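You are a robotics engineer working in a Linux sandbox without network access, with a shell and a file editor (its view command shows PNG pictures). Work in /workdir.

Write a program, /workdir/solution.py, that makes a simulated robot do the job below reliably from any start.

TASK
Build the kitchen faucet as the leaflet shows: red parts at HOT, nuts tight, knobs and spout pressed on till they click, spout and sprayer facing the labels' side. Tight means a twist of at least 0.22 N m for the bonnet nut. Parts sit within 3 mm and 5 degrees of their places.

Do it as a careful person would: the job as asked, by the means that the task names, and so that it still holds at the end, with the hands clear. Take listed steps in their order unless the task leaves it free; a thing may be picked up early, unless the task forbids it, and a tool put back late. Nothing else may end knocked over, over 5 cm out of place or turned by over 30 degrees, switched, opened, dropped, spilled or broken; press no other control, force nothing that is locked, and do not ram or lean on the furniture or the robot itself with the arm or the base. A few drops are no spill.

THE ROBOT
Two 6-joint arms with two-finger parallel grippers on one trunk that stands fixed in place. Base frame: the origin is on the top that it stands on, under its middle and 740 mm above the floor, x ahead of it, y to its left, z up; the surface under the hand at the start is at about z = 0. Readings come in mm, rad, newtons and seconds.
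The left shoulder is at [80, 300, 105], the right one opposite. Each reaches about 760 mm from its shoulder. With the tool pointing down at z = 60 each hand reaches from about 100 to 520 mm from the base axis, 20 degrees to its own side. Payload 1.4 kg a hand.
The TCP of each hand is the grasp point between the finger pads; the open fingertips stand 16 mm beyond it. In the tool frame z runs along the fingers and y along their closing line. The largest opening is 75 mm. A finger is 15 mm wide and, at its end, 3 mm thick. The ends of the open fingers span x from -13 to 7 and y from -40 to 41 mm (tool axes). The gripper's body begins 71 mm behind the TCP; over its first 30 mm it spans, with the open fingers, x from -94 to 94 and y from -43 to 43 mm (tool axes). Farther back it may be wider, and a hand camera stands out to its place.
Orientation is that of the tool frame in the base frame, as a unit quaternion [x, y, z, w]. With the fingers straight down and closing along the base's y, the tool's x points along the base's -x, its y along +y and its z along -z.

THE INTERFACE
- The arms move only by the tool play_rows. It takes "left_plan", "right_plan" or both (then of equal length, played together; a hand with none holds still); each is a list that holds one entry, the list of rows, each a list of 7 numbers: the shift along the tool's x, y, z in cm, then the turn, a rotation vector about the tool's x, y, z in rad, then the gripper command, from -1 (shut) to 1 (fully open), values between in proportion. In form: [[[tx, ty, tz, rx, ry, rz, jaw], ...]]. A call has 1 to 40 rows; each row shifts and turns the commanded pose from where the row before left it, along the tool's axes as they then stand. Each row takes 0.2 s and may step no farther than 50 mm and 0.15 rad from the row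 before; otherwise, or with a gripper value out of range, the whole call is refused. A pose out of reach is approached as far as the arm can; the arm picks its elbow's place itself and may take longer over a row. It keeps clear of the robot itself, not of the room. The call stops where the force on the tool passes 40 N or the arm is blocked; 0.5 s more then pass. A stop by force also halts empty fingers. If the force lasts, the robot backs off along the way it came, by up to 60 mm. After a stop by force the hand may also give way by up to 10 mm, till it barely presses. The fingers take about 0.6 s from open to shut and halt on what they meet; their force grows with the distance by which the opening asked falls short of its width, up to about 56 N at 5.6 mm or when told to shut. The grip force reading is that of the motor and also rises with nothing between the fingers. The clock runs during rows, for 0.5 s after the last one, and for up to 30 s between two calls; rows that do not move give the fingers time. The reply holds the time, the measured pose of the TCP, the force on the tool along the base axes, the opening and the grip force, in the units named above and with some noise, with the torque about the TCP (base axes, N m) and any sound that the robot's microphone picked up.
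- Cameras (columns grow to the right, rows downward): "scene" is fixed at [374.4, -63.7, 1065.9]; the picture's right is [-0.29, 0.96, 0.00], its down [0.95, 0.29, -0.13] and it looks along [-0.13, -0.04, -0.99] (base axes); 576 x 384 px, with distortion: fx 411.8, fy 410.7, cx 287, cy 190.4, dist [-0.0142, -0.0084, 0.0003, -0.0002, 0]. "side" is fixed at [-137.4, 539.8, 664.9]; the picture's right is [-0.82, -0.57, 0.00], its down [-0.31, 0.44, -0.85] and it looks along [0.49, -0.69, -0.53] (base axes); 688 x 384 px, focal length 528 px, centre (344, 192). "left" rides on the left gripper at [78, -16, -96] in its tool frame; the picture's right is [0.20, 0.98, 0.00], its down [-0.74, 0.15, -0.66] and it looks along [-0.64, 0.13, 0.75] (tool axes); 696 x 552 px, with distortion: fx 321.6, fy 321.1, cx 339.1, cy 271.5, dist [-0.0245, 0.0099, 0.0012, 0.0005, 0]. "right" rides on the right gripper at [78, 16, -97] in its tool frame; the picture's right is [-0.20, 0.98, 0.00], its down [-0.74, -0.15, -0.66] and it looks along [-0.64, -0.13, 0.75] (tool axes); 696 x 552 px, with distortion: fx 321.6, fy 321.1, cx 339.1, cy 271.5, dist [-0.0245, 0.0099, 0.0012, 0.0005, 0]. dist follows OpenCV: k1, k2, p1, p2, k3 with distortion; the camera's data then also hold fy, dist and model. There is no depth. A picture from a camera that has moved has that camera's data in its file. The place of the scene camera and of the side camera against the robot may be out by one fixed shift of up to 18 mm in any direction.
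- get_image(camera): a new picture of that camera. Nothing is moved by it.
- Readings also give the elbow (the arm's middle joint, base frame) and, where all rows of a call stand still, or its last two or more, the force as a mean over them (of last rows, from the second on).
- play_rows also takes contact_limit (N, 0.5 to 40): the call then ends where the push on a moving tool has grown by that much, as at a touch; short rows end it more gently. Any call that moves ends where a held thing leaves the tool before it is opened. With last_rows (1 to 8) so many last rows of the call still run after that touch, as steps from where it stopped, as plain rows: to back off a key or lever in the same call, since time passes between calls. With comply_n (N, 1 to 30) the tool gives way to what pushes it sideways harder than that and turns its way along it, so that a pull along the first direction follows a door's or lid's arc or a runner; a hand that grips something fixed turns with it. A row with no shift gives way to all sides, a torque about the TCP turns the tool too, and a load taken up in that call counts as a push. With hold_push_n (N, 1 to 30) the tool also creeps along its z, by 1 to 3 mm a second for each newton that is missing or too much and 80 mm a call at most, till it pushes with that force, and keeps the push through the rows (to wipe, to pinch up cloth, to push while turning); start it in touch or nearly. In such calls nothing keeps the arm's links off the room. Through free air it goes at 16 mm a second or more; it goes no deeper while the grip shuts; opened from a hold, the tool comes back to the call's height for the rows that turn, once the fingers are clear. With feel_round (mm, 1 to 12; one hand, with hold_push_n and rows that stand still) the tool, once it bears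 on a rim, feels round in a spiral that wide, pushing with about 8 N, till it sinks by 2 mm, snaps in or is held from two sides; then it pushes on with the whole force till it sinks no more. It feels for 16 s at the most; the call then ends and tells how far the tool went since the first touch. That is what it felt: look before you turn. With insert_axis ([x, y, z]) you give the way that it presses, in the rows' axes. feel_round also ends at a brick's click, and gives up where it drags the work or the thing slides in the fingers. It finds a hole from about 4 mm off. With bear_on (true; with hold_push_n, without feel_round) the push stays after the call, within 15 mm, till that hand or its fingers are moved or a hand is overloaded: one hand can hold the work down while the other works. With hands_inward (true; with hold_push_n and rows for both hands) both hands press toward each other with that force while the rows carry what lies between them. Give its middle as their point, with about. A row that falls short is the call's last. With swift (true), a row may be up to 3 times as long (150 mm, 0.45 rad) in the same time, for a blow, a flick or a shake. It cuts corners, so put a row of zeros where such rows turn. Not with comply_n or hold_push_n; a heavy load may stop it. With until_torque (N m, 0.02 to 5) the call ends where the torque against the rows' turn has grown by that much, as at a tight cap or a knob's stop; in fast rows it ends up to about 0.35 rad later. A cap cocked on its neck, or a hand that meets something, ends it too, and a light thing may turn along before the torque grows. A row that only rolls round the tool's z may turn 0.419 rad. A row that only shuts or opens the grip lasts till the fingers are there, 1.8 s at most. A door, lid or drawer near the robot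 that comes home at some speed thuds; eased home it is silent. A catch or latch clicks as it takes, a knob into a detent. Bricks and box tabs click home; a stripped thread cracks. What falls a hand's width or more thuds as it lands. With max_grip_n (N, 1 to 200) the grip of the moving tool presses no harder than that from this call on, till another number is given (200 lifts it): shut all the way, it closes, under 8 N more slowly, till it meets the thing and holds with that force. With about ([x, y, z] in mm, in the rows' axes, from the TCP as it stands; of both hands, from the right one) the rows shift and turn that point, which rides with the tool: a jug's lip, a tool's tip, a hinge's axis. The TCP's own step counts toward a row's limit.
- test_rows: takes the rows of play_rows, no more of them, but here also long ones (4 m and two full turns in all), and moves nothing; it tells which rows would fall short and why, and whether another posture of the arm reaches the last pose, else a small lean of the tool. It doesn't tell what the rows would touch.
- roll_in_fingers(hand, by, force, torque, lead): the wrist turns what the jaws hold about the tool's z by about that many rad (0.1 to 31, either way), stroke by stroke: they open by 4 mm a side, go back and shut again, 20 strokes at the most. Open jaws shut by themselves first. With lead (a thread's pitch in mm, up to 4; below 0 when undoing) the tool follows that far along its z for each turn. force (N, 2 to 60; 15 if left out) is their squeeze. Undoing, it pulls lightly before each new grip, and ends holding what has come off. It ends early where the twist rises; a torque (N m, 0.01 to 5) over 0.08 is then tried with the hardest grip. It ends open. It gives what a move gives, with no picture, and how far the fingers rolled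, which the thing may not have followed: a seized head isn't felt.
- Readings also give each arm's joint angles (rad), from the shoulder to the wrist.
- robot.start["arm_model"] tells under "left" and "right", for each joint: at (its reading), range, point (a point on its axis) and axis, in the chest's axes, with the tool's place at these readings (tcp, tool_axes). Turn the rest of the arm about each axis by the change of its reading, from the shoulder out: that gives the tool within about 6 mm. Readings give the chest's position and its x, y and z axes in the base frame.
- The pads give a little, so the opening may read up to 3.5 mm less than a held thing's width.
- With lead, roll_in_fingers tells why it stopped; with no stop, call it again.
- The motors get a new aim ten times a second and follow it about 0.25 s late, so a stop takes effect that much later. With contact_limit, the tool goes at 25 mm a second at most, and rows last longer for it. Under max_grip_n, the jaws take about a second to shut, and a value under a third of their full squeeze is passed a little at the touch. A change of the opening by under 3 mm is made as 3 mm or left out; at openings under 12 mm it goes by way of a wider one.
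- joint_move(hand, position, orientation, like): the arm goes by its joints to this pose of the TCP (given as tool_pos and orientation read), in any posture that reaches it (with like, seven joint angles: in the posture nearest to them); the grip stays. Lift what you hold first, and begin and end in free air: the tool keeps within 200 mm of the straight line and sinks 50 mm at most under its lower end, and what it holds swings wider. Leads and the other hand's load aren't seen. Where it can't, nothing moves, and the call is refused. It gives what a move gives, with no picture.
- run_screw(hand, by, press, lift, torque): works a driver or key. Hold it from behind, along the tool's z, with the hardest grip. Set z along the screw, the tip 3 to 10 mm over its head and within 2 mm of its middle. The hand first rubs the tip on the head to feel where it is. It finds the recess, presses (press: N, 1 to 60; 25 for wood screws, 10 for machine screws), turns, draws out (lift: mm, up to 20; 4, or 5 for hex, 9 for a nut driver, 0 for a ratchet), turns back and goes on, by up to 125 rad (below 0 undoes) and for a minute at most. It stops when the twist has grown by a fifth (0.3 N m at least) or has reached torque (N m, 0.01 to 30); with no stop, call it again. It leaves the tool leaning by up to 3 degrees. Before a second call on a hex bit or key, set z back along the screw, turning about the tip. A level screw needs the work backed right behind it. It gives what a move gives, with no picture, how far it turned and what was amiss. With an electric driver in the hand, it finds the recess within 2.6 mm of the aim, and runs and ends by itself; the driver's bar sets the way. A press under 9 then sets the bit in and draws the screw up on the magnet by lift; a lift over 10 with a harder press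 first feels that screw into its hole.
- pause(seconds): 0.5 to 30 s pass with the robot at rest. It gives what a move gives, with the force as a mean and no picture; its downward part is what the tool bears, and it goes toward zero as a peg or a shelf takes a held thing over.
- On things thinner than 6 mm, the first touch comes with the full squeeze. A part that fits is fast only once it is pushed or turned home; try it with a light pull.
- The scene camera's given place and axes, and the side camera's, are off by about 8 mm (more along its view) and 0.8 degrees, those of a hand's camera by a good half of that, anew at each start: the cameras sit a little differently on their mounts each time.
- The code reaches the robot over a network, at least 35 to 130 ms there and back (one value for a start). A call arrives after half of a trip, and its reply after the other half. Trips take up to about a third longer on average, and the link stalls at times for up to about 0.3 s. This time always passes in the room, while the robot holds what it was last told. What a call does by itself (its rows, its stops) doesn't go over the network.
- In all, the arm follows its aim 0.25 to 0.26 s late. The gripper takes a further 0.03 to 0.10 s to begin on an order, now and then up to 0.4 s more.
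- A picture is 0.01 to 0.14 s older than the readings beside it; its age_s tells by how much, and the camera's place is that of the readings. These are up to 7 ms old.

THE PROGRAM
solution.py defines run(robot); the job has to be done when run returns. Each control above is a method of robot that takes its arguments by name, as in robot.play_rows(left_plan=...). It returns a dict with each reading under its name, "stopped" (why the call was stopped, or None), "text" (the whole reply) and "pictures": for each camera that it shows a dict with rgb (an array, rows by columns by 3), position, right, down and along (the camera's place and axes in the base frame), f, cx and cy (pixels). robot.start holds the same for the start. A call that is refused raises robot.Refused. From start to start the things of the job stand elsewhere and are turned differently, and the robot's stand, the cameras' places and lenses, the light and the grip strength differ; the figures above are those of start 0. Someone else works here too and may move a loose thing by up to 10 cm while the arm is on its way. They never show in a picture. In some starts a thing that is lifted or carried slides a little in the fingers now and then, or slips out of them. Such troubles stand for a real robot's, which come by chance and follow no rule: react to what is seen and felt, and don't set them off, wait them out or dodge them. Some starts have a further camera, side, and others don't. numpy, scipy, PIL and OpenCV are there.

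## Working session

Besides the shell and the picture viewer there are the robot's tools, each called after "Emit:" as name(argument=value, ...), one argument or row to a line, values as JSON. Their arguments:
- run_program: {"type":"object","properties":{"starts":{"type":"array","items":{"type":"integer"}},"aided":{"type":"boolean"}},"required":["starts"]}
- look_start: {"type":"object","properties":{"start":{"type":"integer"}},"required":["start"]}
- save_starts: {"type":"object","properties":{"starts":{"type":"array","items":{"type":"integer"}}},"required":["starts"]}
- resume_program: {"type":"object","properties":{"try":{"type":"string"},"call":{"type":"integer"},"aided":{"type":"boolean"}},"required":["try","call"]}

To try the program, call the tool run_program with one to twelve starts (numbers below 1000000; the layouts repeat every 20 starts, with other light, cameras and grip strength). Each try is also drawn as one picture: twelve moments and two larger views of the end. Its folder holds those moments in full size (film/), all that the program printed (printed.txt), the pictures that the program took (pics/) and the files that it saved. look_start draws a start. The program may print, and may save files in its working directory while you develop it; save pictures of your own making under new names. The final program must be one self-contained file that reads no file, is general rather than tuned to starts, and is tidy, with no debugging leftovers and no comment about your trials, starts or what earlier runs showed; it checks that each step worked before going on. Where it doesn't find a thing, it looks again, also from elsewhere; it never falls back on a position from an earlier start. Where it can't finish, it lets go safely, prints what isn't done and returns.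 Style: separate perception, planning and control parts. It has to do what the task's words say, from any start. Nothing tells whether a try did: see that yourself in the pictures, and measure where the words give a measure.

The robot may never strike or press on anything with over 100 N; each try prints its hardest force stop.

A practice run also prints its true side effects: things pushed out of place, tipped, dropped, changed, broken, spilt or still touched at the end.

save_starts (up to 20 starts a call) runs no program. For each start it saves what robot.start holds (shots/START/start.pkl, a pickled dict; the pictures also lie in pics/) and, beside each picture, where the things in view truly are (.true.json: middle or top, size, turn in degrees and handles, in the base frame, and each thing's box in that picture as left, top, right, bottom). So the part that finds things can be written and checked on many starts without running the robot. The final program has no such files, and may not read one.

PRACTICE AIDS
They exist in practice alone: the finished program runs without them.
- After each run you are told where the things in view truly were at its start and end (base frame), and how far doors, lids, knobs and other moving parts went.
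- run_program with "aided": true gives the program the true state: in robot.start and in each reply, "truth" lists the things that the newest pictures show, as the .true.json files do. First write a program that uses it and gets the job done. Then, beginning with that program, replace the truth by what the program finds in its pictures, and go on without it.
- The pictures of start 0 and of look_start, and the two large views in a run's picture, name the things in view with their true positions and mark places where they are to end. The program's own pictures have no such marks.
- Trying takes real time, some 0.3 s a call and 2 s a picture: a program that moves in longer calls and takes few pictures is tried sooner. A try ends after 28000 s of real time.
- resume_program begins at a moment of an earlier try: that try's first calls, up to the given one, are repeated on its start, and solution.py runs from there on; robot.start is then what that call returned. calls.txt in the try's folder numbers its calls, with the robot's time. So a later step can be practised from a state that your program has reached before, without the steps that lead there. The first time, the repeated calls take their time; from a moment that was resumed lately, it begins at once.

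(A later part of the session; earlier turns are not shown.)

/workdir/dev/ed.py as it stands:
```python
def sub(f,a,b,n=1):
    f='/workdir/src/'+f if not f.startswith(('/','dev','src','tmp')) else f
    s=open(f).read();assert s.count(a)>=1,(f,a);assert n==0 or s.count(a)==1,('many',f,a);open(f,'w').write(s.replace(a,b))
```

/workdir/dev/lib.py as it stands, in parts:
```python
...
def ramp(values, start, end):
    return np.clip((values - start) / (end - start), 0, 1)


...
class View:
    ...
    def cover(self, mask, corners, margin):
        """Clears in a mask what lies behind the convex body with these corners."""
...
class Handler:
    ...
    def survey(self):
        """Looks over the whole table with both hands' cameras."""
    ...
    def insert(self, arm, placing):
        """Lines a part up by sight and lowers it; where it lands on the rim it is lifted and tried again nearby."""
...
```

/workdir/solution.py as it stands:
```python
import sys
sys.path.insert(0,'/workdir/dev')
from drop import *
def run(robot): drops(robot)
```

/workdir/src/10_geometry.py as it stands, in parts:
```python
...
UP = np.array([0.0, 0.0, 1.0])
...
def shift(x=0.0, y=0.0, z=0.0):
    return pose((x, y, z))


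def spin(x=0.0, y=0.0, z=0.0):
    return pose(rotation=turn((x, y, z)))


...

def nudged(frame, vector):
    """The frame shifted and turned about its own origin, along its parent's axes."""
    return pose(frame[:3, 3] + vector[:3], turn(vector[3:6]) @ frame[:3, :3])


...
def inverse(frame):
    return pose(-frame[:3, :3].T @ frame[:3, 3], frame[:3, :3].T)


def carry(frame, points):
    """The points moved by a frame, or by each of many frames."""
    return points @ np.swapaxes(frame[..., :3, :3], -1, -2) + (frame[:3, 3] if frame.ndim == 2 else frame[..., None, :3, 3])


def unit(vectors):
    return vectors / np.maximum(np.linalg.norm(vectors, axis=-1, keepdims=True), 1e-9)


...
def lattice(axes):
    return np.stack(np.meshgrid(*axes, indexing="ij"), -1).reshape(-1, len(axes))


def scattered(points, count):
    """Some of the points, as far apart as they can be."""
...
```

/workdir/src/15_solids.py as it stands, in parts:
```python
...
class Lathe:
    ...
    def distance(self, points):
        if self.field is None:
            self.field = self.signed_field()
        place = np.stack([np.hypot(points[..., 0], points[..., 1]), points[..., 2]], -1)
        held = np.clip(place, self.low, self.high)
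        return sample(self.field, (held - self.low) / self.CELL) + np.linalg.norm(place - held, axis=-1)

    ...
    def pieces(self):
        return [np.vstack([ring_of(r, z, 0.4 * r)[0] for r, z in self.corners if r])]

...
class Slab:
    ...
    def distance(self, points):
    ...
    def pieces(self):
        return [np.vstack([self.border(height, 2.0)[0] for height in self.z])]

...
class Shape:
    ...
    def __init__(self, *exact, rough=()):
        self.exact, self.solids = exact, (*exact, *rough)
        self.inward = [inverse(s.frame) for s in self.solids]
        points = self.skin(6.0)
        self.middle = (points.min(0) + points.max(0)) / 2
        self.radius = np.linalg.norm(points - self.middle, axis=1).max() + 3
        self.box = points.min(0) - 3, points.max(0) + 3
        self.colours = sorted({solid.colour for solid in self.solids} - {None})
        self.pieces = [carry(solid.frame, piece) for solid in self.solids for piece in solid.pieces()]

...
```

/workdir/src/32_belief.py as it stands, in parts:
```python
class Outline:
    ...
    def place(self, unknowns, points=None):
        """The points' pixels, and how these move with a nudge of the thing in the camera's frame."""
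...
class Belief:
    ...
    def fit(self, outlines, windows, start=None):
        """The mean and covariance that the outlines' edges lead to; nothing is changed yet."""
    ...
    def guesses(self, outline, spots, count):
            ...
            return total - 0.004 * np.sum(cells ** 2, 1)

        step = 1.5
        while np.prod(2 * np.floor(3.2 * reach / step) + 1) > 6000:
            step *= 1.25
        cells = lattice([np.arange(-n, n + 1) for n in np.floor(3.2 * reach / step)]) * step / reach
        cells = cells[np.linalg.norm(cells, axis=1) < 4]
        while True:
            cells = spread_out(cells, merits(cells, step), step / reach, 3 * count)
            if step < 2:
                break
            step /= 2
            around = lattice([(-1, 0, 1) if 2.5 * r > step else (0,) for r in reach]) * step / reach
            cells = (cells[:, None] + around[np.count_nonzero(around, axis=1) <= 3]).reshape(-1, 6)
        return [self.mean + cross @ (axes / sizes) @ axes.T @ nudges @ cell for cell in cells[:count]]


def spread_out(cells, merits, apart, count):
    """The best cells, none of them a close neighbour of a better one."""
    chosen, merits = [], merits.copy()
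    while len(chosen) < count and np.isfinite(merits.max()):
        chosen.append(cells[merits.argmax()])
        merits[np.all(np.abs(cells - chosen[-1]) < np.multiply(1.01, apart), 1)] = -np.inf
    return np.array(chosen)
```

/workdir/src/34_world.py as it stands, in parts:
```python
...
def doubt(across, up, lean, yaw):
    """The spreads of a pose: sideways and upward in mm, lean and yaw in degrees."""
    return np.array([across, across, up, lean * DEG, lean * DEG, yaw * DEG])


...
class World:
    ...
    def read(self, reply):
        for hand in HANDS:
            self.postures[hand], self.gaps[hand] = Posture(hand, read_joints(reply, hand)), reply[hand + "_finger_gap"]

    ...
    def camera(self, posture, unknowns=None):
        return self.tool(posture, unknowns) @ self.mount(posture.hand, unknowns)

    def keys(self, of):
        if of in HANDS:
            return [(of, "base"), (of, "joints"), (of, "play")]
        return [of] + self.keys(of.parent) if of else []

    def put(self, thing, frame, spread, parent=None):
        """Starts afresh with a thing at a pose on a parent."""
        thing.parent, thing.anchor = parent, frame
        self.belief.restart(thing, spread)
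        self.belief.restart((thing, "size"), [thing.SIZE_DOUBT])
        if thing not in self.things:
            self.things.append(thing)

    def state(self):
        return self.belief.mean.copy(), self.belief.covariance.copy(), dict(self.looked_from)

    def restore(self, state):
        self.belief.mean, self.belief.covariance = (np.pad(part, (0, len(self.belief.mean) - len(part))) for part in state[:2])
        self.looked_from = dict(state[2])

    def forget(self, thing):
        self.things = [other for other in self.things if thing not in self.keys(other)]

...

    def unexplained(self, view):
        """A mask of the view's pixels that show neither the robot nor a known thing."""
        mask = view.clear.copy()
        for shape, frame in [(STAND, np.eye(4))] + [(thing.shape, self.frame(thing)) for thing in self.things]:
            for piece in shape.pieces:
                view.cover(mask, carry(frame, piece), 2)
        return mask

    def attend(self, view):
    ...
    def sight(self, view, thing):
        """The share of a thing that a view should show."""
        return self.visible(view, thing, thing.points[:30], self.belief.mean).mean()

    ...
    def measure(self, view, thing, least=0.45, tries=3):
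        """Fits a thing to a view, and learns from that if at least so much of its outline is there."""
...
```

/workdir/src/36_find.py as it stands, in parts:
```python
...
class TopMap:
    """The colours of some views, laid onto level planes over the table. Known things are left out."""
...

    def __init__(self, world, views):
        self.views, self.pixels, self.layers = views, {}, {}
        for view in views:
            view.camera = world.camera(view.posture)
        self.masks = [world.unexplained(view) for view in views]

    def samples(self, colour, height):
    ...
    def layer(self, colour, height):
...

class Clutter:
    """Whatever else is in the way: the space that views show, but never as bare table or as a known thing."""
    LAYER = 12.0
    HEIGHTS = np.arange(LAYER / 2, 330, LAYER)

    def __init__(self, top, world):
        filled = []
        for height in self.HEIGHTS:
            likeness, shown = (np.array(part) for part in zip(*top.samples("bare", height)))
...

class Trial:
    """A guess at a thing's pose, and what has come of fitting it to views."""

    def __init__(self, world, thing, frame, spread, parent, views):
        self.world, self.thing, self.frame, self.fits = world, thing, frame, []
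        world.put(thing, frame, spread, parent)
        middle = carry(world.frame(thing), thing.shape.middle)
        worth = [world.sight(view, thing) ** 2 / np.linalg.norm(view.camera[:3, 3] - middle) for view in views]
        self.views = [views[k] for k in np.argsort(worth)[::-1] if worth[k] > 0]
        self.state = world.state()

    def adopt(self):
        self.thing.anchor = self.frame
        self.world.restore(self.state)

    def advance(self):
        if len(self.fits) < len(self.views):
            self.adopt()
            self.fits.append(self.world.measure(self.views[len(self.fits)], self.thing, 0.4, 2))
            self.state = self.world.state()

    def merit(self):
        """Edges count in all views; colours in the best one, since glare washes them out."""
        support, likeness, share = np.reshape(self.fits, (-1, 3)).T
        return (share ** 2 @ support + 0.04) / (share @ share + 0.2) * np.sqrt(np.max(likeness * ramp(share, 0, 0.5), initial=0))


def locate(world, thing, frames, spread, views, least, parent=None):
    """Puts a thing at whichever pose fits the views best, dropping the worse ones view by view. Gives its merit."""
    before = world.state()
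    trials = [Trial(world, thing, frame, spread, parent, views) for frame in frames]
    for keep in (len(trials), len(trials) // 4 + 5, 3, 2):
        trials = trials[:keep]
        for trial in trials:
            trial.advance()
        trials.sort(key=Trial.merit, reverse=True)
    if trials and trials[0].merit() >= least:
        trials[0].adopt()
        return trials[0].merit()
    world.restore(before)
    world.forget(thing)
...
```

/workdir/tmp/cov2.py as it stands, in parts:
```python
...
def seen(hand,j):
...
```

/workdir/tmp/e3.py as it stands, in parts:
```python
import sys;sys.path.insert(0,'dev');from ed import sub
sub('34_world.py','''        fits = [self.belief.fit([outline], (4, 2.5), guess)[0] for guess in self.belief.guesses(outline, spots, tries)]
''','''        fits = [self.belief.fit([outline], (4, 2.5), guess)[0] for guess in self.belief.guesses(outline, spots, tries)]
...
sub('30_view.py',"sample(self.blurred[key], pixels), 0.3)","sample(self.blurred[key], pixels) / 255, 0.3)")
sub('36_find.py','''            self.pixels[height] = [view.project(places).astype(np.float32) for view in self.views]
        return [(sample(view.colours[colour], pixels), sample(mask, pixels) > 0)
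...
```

```bash
cd /workdir && cp -r src tmp/src_ctx8a && python3 - <<'E'
import sys
sys.path.insert(0,'dev')
from ed import sub
# ---------------- world
sub('34_world.py','''    def unexplained(self, view):
        """A mask of the view's pixels that show neither the robot nor a known thing."""
        mask = view.clear.copy()
        for shape, frame in [(STAND, np.eye(4))] + [(thing.shape, self.frame(thing)) for thing in self.things]:
            for piece in shape.pieces:
                view.cover(mask, carry(frame, piece), 2)
        return mask
''','''    def unexplained(self, view, colours=None):
        """A mask of the view's pixels that show neither the robot nor a known thing, or none of these colours on it."""
        mask = view.clear.copy()
        for shape, frame in [(STAND, np.eye(4))] + [(thing.shape, self.frame(thing)) for thing in self.things]:
            for colour, piece in shape.pieces:
                if colours is None or colour in colours:
                    view.cover(mask, carry(frame, piece), 2)
        return mask
''')
sub('15_solids.py','''[carry(solid.frame, piece) for solid in self.solids for piece in solid.pieces()]''','''[(solid.colour, carry(solid.frame, piece)) for solid in self.solids for piece in solid.pieces()]''')
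sub('34_world.py','''    def keys(self, of):''','''    def middle(self, thing):
        return carry(self.frame(thing), thing.shape.middle)

    def keys(self, of):''')
sub('10_geometry.py','''def nudged(frame, vector):''','''def poses(positions, rotations):
    out = np.tile(np.eye(4), (len(rotations), 1, 1))
    out[:, :3, :3], out[:, :3, 3] = rotations, positions
    return out


def nudged(frame, vector):''')
# ---------------- finder
sub('36_find.py','''    def __init__(self, world, views):
        self.views, self.pixels, self.layers = views, {}, {}
        for view in views:
            view.camera = world.camera(view.posture)
        self.masks = [world.unexplained(view) for view in views]
''','''    def __init__(self, world, views, left_out=None):
        self.views, self.pixels, self.layers = views, {}, {}
        for view in views:
            view.camera = world.camera(view.posture)
        self.masks = [world.unexplained(view, left_out) for view in views]
''')
sub('36_find.py','''class Clutter:''','''class Tumble:
    """Seeks a thing that may lean on others in any way: among random poses, of which the best are shaken again and again."""
    GREYS, LEVELS = (None, "chrome", "white", "black"), np.arange(0, 200, 12.0)

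    def __init__(self, world, views, thing):
        self.thing, self.random, shape = thing, np.random.default_rng(0), thing.shape
        grid, skin = lattice([np.arange(a - 9, b + 9, 2.0) for a, b in zip(*shape.box)]), shape.skin(3.0)
        depths = {colour: shape.distance(grid, 12.0, colour) for colour in shape.colours}
        self.cores = {colour: scattered(grid[depth < 0.6 * max(depth.min(), -9)], 16)
                      for colour, depth in depths.items() if depth.min() < -2.5}
        self.main = min(depths, key=lambda colour: depths[colour].sum())
        self.air = scattered(grid[np.abs(shape.distance(grid) - 8) < 1], 50)
        self.outward = unit(self.air - skin[cKDTree(skin).query(self.air)[1]])
        self.cells = lattice([TopMap.PLACES[:, 0, 0], TopMap.PLACES[0, :, 1], self.LEVELS]).astype(np.float32)
        free = np.ones(len(self.cells), bool)
        for other in world.things:
            free &= other.shape.distance(carry(inverse(world.frame(other)), self.cells), 3) > 1
        self.volumes, inner = {}, slice(TopMap.BORDER, -TopMap.BORDER)
        for colour in self.cores:
            top = TopMap(world, views, self.GREYS if colour in self.GREYS else (None, colour))
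            volume = np.dstack([top.layer(colour, level)[inner, inner] for level in self.LEVELS])
            self.volumes[colour] = volume * free.reshape(volume.shape)

    def likeness(self, colour, places):
        index = (places - self.cells[0]) / [TopMap.CELL, TopMap.CELL, self.LEVELS[1]]
        return ndimage.map_coordinates(self.volumes[colour], np.moveaxis(index, -1, 0), order=0)

    def merits(self, frames):
        beside = (1 - (frames[:, 2, :3] @ self.outward.T) ** 2) ** 2 + 1e-6
        total = np.log(np.average(1.1 - self.likeness(self.main, carry(frames, self.air)), 1, beside))
        for colour, points in self.cores.items():
            total += (1 + (colour == self.main)) * np.log(self.likeness(colour, carry(frames, points)).mean(1) + 0.05)
        return total - 10 * (frames[:, 2, 2] < np.cos(self.thing.most_tilt))

    def turned(self, rotations, points, places=None):
        """Poses that turn each about one of the points, and take that to a place."""
        pivots, rotations = self.random.choice(points, len(rotations)), rotations.as_matrix()
        return poses((pivots if places is None else places) - np.einsum("nij,nj->ni", rotations, pivots), rotations)

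    def candidates(self, allowed, count):
        shape, random, cores, frames = self.thing.shape, self.random, np.vstack(list(self.cores.values())), []
        for colour, points in self.cores.items():
            odds = (self.volumes[colour] * allowed[..., None]).ravel() ** 4
            places = random.choice(self.cells, 30000, p=odds / odds.sum())
            frames.append(self.turned(Rotation.random(len(places), random), points, places))
        frames = np.vstack(frames)
        marks = scattered(cores, 3) if self.thing.symmetry else shape.middle + 15 * np.array([-UP, UP])
        for size in np.geomspace(20, 3, 9):
            frames = frames[np.argsort(-self.merits(frames))]
            first = np.unique(np.round(carry(frames, marks) / 24), axis=0, return_index=True)[1]
            best = frames[np.sort(first)[:int(100 * size)]]
            turns = Rotation.from_rotvec(random.normal(0, size / (shape.radius + 20), (16 * len(best), 3)))
            shaken = np.repeat(best, 16, 0) @ self.turned(turns, cores)
            shaken[:, :3, 3] += random.normal(0, size / 4, (len(shaken), 3))
            frames = np.vstack([best, shaken])
        places = carry(frames, marks).reshape(len(frames), -1)
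        return frames[spread_out(places, self.merits(frames), max(12, shape.radius / 4), count)]


class Clutter:''')
sub('32_belief.py','''    """The best cells, none of them a close neighbour of a better one."""
    chosen, merits = [], merits.copy()
    while len(chosen) < count and np.isfinite(merits.max()):
        chosen.append(cells[merits.argmax()])
        merits[np.all(np.abs(cells - chosen[-1]) < np.multiply(1.01, apart), 1)] = -np.inf
    return np.array(chosen)''','''    """The numbers of the best cells, none of them a close neighbour of a better one."""
    chosen, merits = [], merits.copy()
    while len(chosen) < count and np.isfinite(merits.max()):
        chosen.append(merits.argmax())
        merits[np.all(np.abs(cells - cells[chosen[-1]]) < np.multiply(1.01, apart), 1)] = -np.inf
    return chosen''')
sub('32_belief.py','''cells = spread_out(cells, merits(cells, step), step / reach, 3 * count)''','''cells = cells[spread_out(cells, merits(cells, step), step / reach, 3 * count)]''')
s=open('src/36_find.py').read()
s=s[:s.index('class Trial:')]+'''class Trial:
    """A guess at a thing's pose, and what has come of fitting it to views."""

    def __init__(self, world, thing, frame, spread, parent, views):
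        self.world, self.thing, self.frame, self.spread, self.parent, self.fits = world, thing, frame, spread, parent, []
        world.put(thing, frame, spread, parent)
        worth = [world.sight(view, thing) ** 2 / np.linalg.norm(view.camera[:3, 3] - world.middle(thing)) for view in views]
        self.views = [views[k] for k in np.argsort(worth)[::-1] if worth[k] > 0]
        self.state = world.state()

    def adopt(self):
        self.world.put(self.thing, self.frame, self.spread, self.parent)
        self.world.restore(self.state)

    def advance(self):
        if len(self.fits) < len(self.views):
            self.adopt()
            self.fits.append(self.world.measure(self.views[len(self.fits)], self.thing, 0.4, 2))
            self.state = self.world.state()

    def merit(self):
        """Edges count in all views; colours in the best one, since glare washes them out."""
        support, likeness, share = np.reshape(self.fits, (-1, 3)).T
        return (share ** 2 @ support + 0.04) / (share @ share + 0.2) * np.sqrt(np.max(likeness * ramp(share, 0, 0.5), initial=0))


Guesses = namedtuple("Guesses", "frames spread odds", defaults=(1.0,))


def locate(world, thing, groups, views, least, parent=None):
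    """Puts a thing at the guess that fits the views best; each group drops its worse ones view by view. Gives the merit."""
    before, merit, best = world.state(), 0.0, None
    for frames, spread, odds in groups:
        trials = [Trial(world, thing, frame, spread, parent, views) for frame in frames]
        for keep in (len(trials), len(trials) // 4 + 5, 3, 2):
            trials = trials[:keep]
            for trial in trials:
                trial.advance()
            trials.sort(key=Trial.merit, reverse=True)
        if trials and odds * trials[0].merit() > max(merit, least):
            merit, best = odds * trials[0].merit(), trials[0]
        world.restore(before)
    world.forget(thing)
    if best:
        best.adopt()
    return merit


class Finder:
    """Finds the kit's things in the views of a survey. A part in doubt may have fallen since it was last seen."""
    LEAST = 0.33

    def __init__(self, world, kit):
        self.world, self.kit, self.last, self.doubted = world, kit, {}, set()
        reach = np.min([np.linalg.norm(TopMap.PLACES - SHOULDER[hand][:2], axis=2) for hand in HANDS], 0)
        self.allowed = (reach < 680) & (TopMap.PLACES[..., 0] > -10)

    def holes(self):
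        """The poses of a thing that stands in a free hole of the holder."""
        if self.kit.holder not in self.world.things:
            return []
        taken = [self.world.frame(thing)[:2, 3] for thing in self.world.things if thing is not self.kit.holder]
        frames = [self.world.frame(self.kit.holder) @ shift(y=y, z=HOLDER_FLOOR) for y in (-HOLDER_HOLE, HOLDER_HOLE)]
        return [frame for frame in frames if all(np.linalg.norm(frame[:2, 3] - place) > 25 for place in taken)]

    def find_body(self, views):
        """Until the body has been seen, the two arms' views don't agree: each arm tries by itself."""
        world, body, before, found = self.world, self.kit.body, self.world.state(), []
        for hand in HANDS:
            own = [view for view in views if view.posture.hand == hand]
            frames = TopMap(world, own).candidates(body, UPRIGHT, self.allowed, 3)
            frames += [frame @ shift(y=2 * BODY.middle[1]) @ spin(z=np.pi) for frame in frames]
            if merit := locate(world, body, [Guesses(frames, doubt(15, 0.05, 0.05, 4))], own, self.LEAST):
                found.append((merit, world.frame(body)))
            world.restore(before)
            world.forget(body)
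        if found:
            world.put(body, max(found, key=lambda pair: pair[0])[1], doubt(8, 0.05, 0.05, 2))

    def calibrate(self, views):
        """Fits the body in one arm's views, beginning with each of the best, and keeps what suits them all most."""
        world, body, before, results = self.world, self.kit.body, self.world.state(), []
        views = sorted((view for view in views if world.sight(view, body) > 0.3), key=lambda view: -world.sight(view, body))
        for first in range(min(len(views), 3)):
            world.restore(before)
            fits = [world.measure(view, body, 0.52, 6) for view in views[first:] + views[:first]]
            results.append((sum(fit.support * fit.share for fit in fits), world.state()))
        world.restore(max(results, key=lambda pair: pair[0], default=(0, before))[1])

    def standing(self, thing, top):
        """Guesses at a thing that stands upright: where its colours show, or in the holder."""
        kit = self.kit
        count = 0 if thing is kit.spout else 14 if thing in (kit.plate, kit.ring) else 5
        frames = top.candidates(thing, UPRIGHT, self.allowed, count)
        if thing not in (kit.spout, kit.sprayer):
            return Guesses(frames, doubt(6, 0.05, 0.05, 30 if thing in kit.cartridges else 5))
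        frames = [frame @ spin(z=yaw) for frame in frames + self.holes() for yaw in YAWS[::6]]
        return Guesses(frames, doubt(4, 1, 1.2, 8), 1.4) if thing is kit.spout else Guesses(frames, doubt(5, 0.5, 0.05, 25))

    def fallen(self, part, top):
        """Guesses at a part that has fallen: in each of its rests, as it last was, and leaning anyhow."""
        near = self.allowed * np.exp(-np.sum((TopMap.PLACES - self.last[part][:2, 3]) ** 2, 2) / 450 ** 2)
        groups = [Guesses(top.candidates(part, rest, near, 6), doubt(6, 0.3, 0.5, 12)) for rest in part.rests if rest != UPRIGHT]
        frames = [self.last[part], *Tumble(self.world, top.views, part).candidates(near, 30)]
        return groups + [Guesses(frames, doubt(5, 6, 7, 7), 0.85)]

    def find(self, thing, views):
        self.world.forget(thing)
        top = TopMap(self.world, views)
        groups = [self.standing(thing, top)] + (self.fallen(thing, top) if thing in self.doubted else [])
        return locate(self.world, thing, groups, views, self.LEAST)

    def lose(self, thing):
        """Forgets a thing's pose but for where to look for it."""
        if thing in self.world.things:
            self.last[thing] = self.world.frame(thing)
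            self.world.forget(thing)

    def take_stock(self, views):
        """Finds the body, once, and anew all that lies loose: first where it was, then elsewhere."""
        world, kit = self.world, self.kit
        order = [*kit.knobs, *kit.nuts, kit.holder, kit.spout, kit.plate, *kit.cartridges, kit.sprayer, kit.ring]
        for thing in order:
            if thing.parent is None or thing in self.doubted:
                self.lose(thing)
        if kit.body not in world.things:
            self.find_body(views)
        for hand in HANDS if kit.body in world.things else ():
            self.calibrate([view for view in views if view.posture.hand == hand])
        for thing in order:
            if thing not in world.things and thing in self.last and thing not in self.doubted:
                guess = Guesses([self.last[thing]], doubt(4, 0.3, 0.3, 5), 1.4 if thing is kit.spout else 1.0)
                if not locate(world, thing, [guess], views, self.LEAST) and thing in kit.parts:
                    self.doubted.add(thing)
        for thing in order:
            if thing not in world.things:
                self.find(thing, views)
        if all(nut in world.things and nut.parent is None for nut in kit.nuts):
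            seats = sorted((nut.seat for nut in kit.nuts), key=lambda seat: seat[1, 3])
            for nut, seat in zip(sorted(kit.nuts, key=lambda nut: world.frame(nut)[1, 3]), seats):
                nut.seat = seat
        self.map_clutter(views)

    def map_clutter(self, views):
        self.world.clutter = Clutter(TopMap(self.world, views), self.world)
'''
open('src/36_find.py','w').write(s)
E
grep -n "poses" src/*.py | grep -v '"""' | head -20
```

```text
src/10_geometry.py:39:def poses(positions, rotations):
src/36_find.py:122:        return poses((pivots if places is None else places) - np.einsum("nij,nj->ni", rotations, pivots), rotations)
src/60_arm.py:71:    def play(self, poses, **options):
src/60_arm.py:74:        poses = [step for a, b in zip([self.command, *poses], poses) for step in between(a, b, 48.0)]
src/60_arm.py:75:        for first in range(0, len(poses), 40):
src/60_arm.py:76:            way = [self.command] + poses[first:first + 40]
src/60_arm.py:105:        ends, poses = [joints_for(self.hand, self.command)] + [self.biased(joints) for joints in postures], []
src/60_arm.py:111:            poses += list(self.aims(start + np.outer(paces / paces[-1], end - start)))
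src/60_arm.py:112:        self.play(poses)
```

```bash
cd /workdir && wc -l src/*.py && cat build.py
```

```text
    16 src/00_head.py
   108 src/10_geometry.py
   200 src/15_solids.py
    69 src/20_kit.py
   171 src/22_arm_model.py
   110 src/30_view.py
   142 src/32_belief.py
   283 src/34_world.py
   321 src/36_find.py
   123 src/45_parts.py
   188 src/50_plan.py
   176 src/60_arm.py
   481 src/70_job.py
  2388 total
import glob,sys
src=''.join(open(f).read() for f in sorted(glob.glob('/workdir/src/*.py'))).rstrip()+'\n'
open('/workdir/dev/lib.py','w').write(src)
if len(sys.argv)>1 and sys.argv[1]=='final': open('/workdir/solution.py','w').write(src)
```

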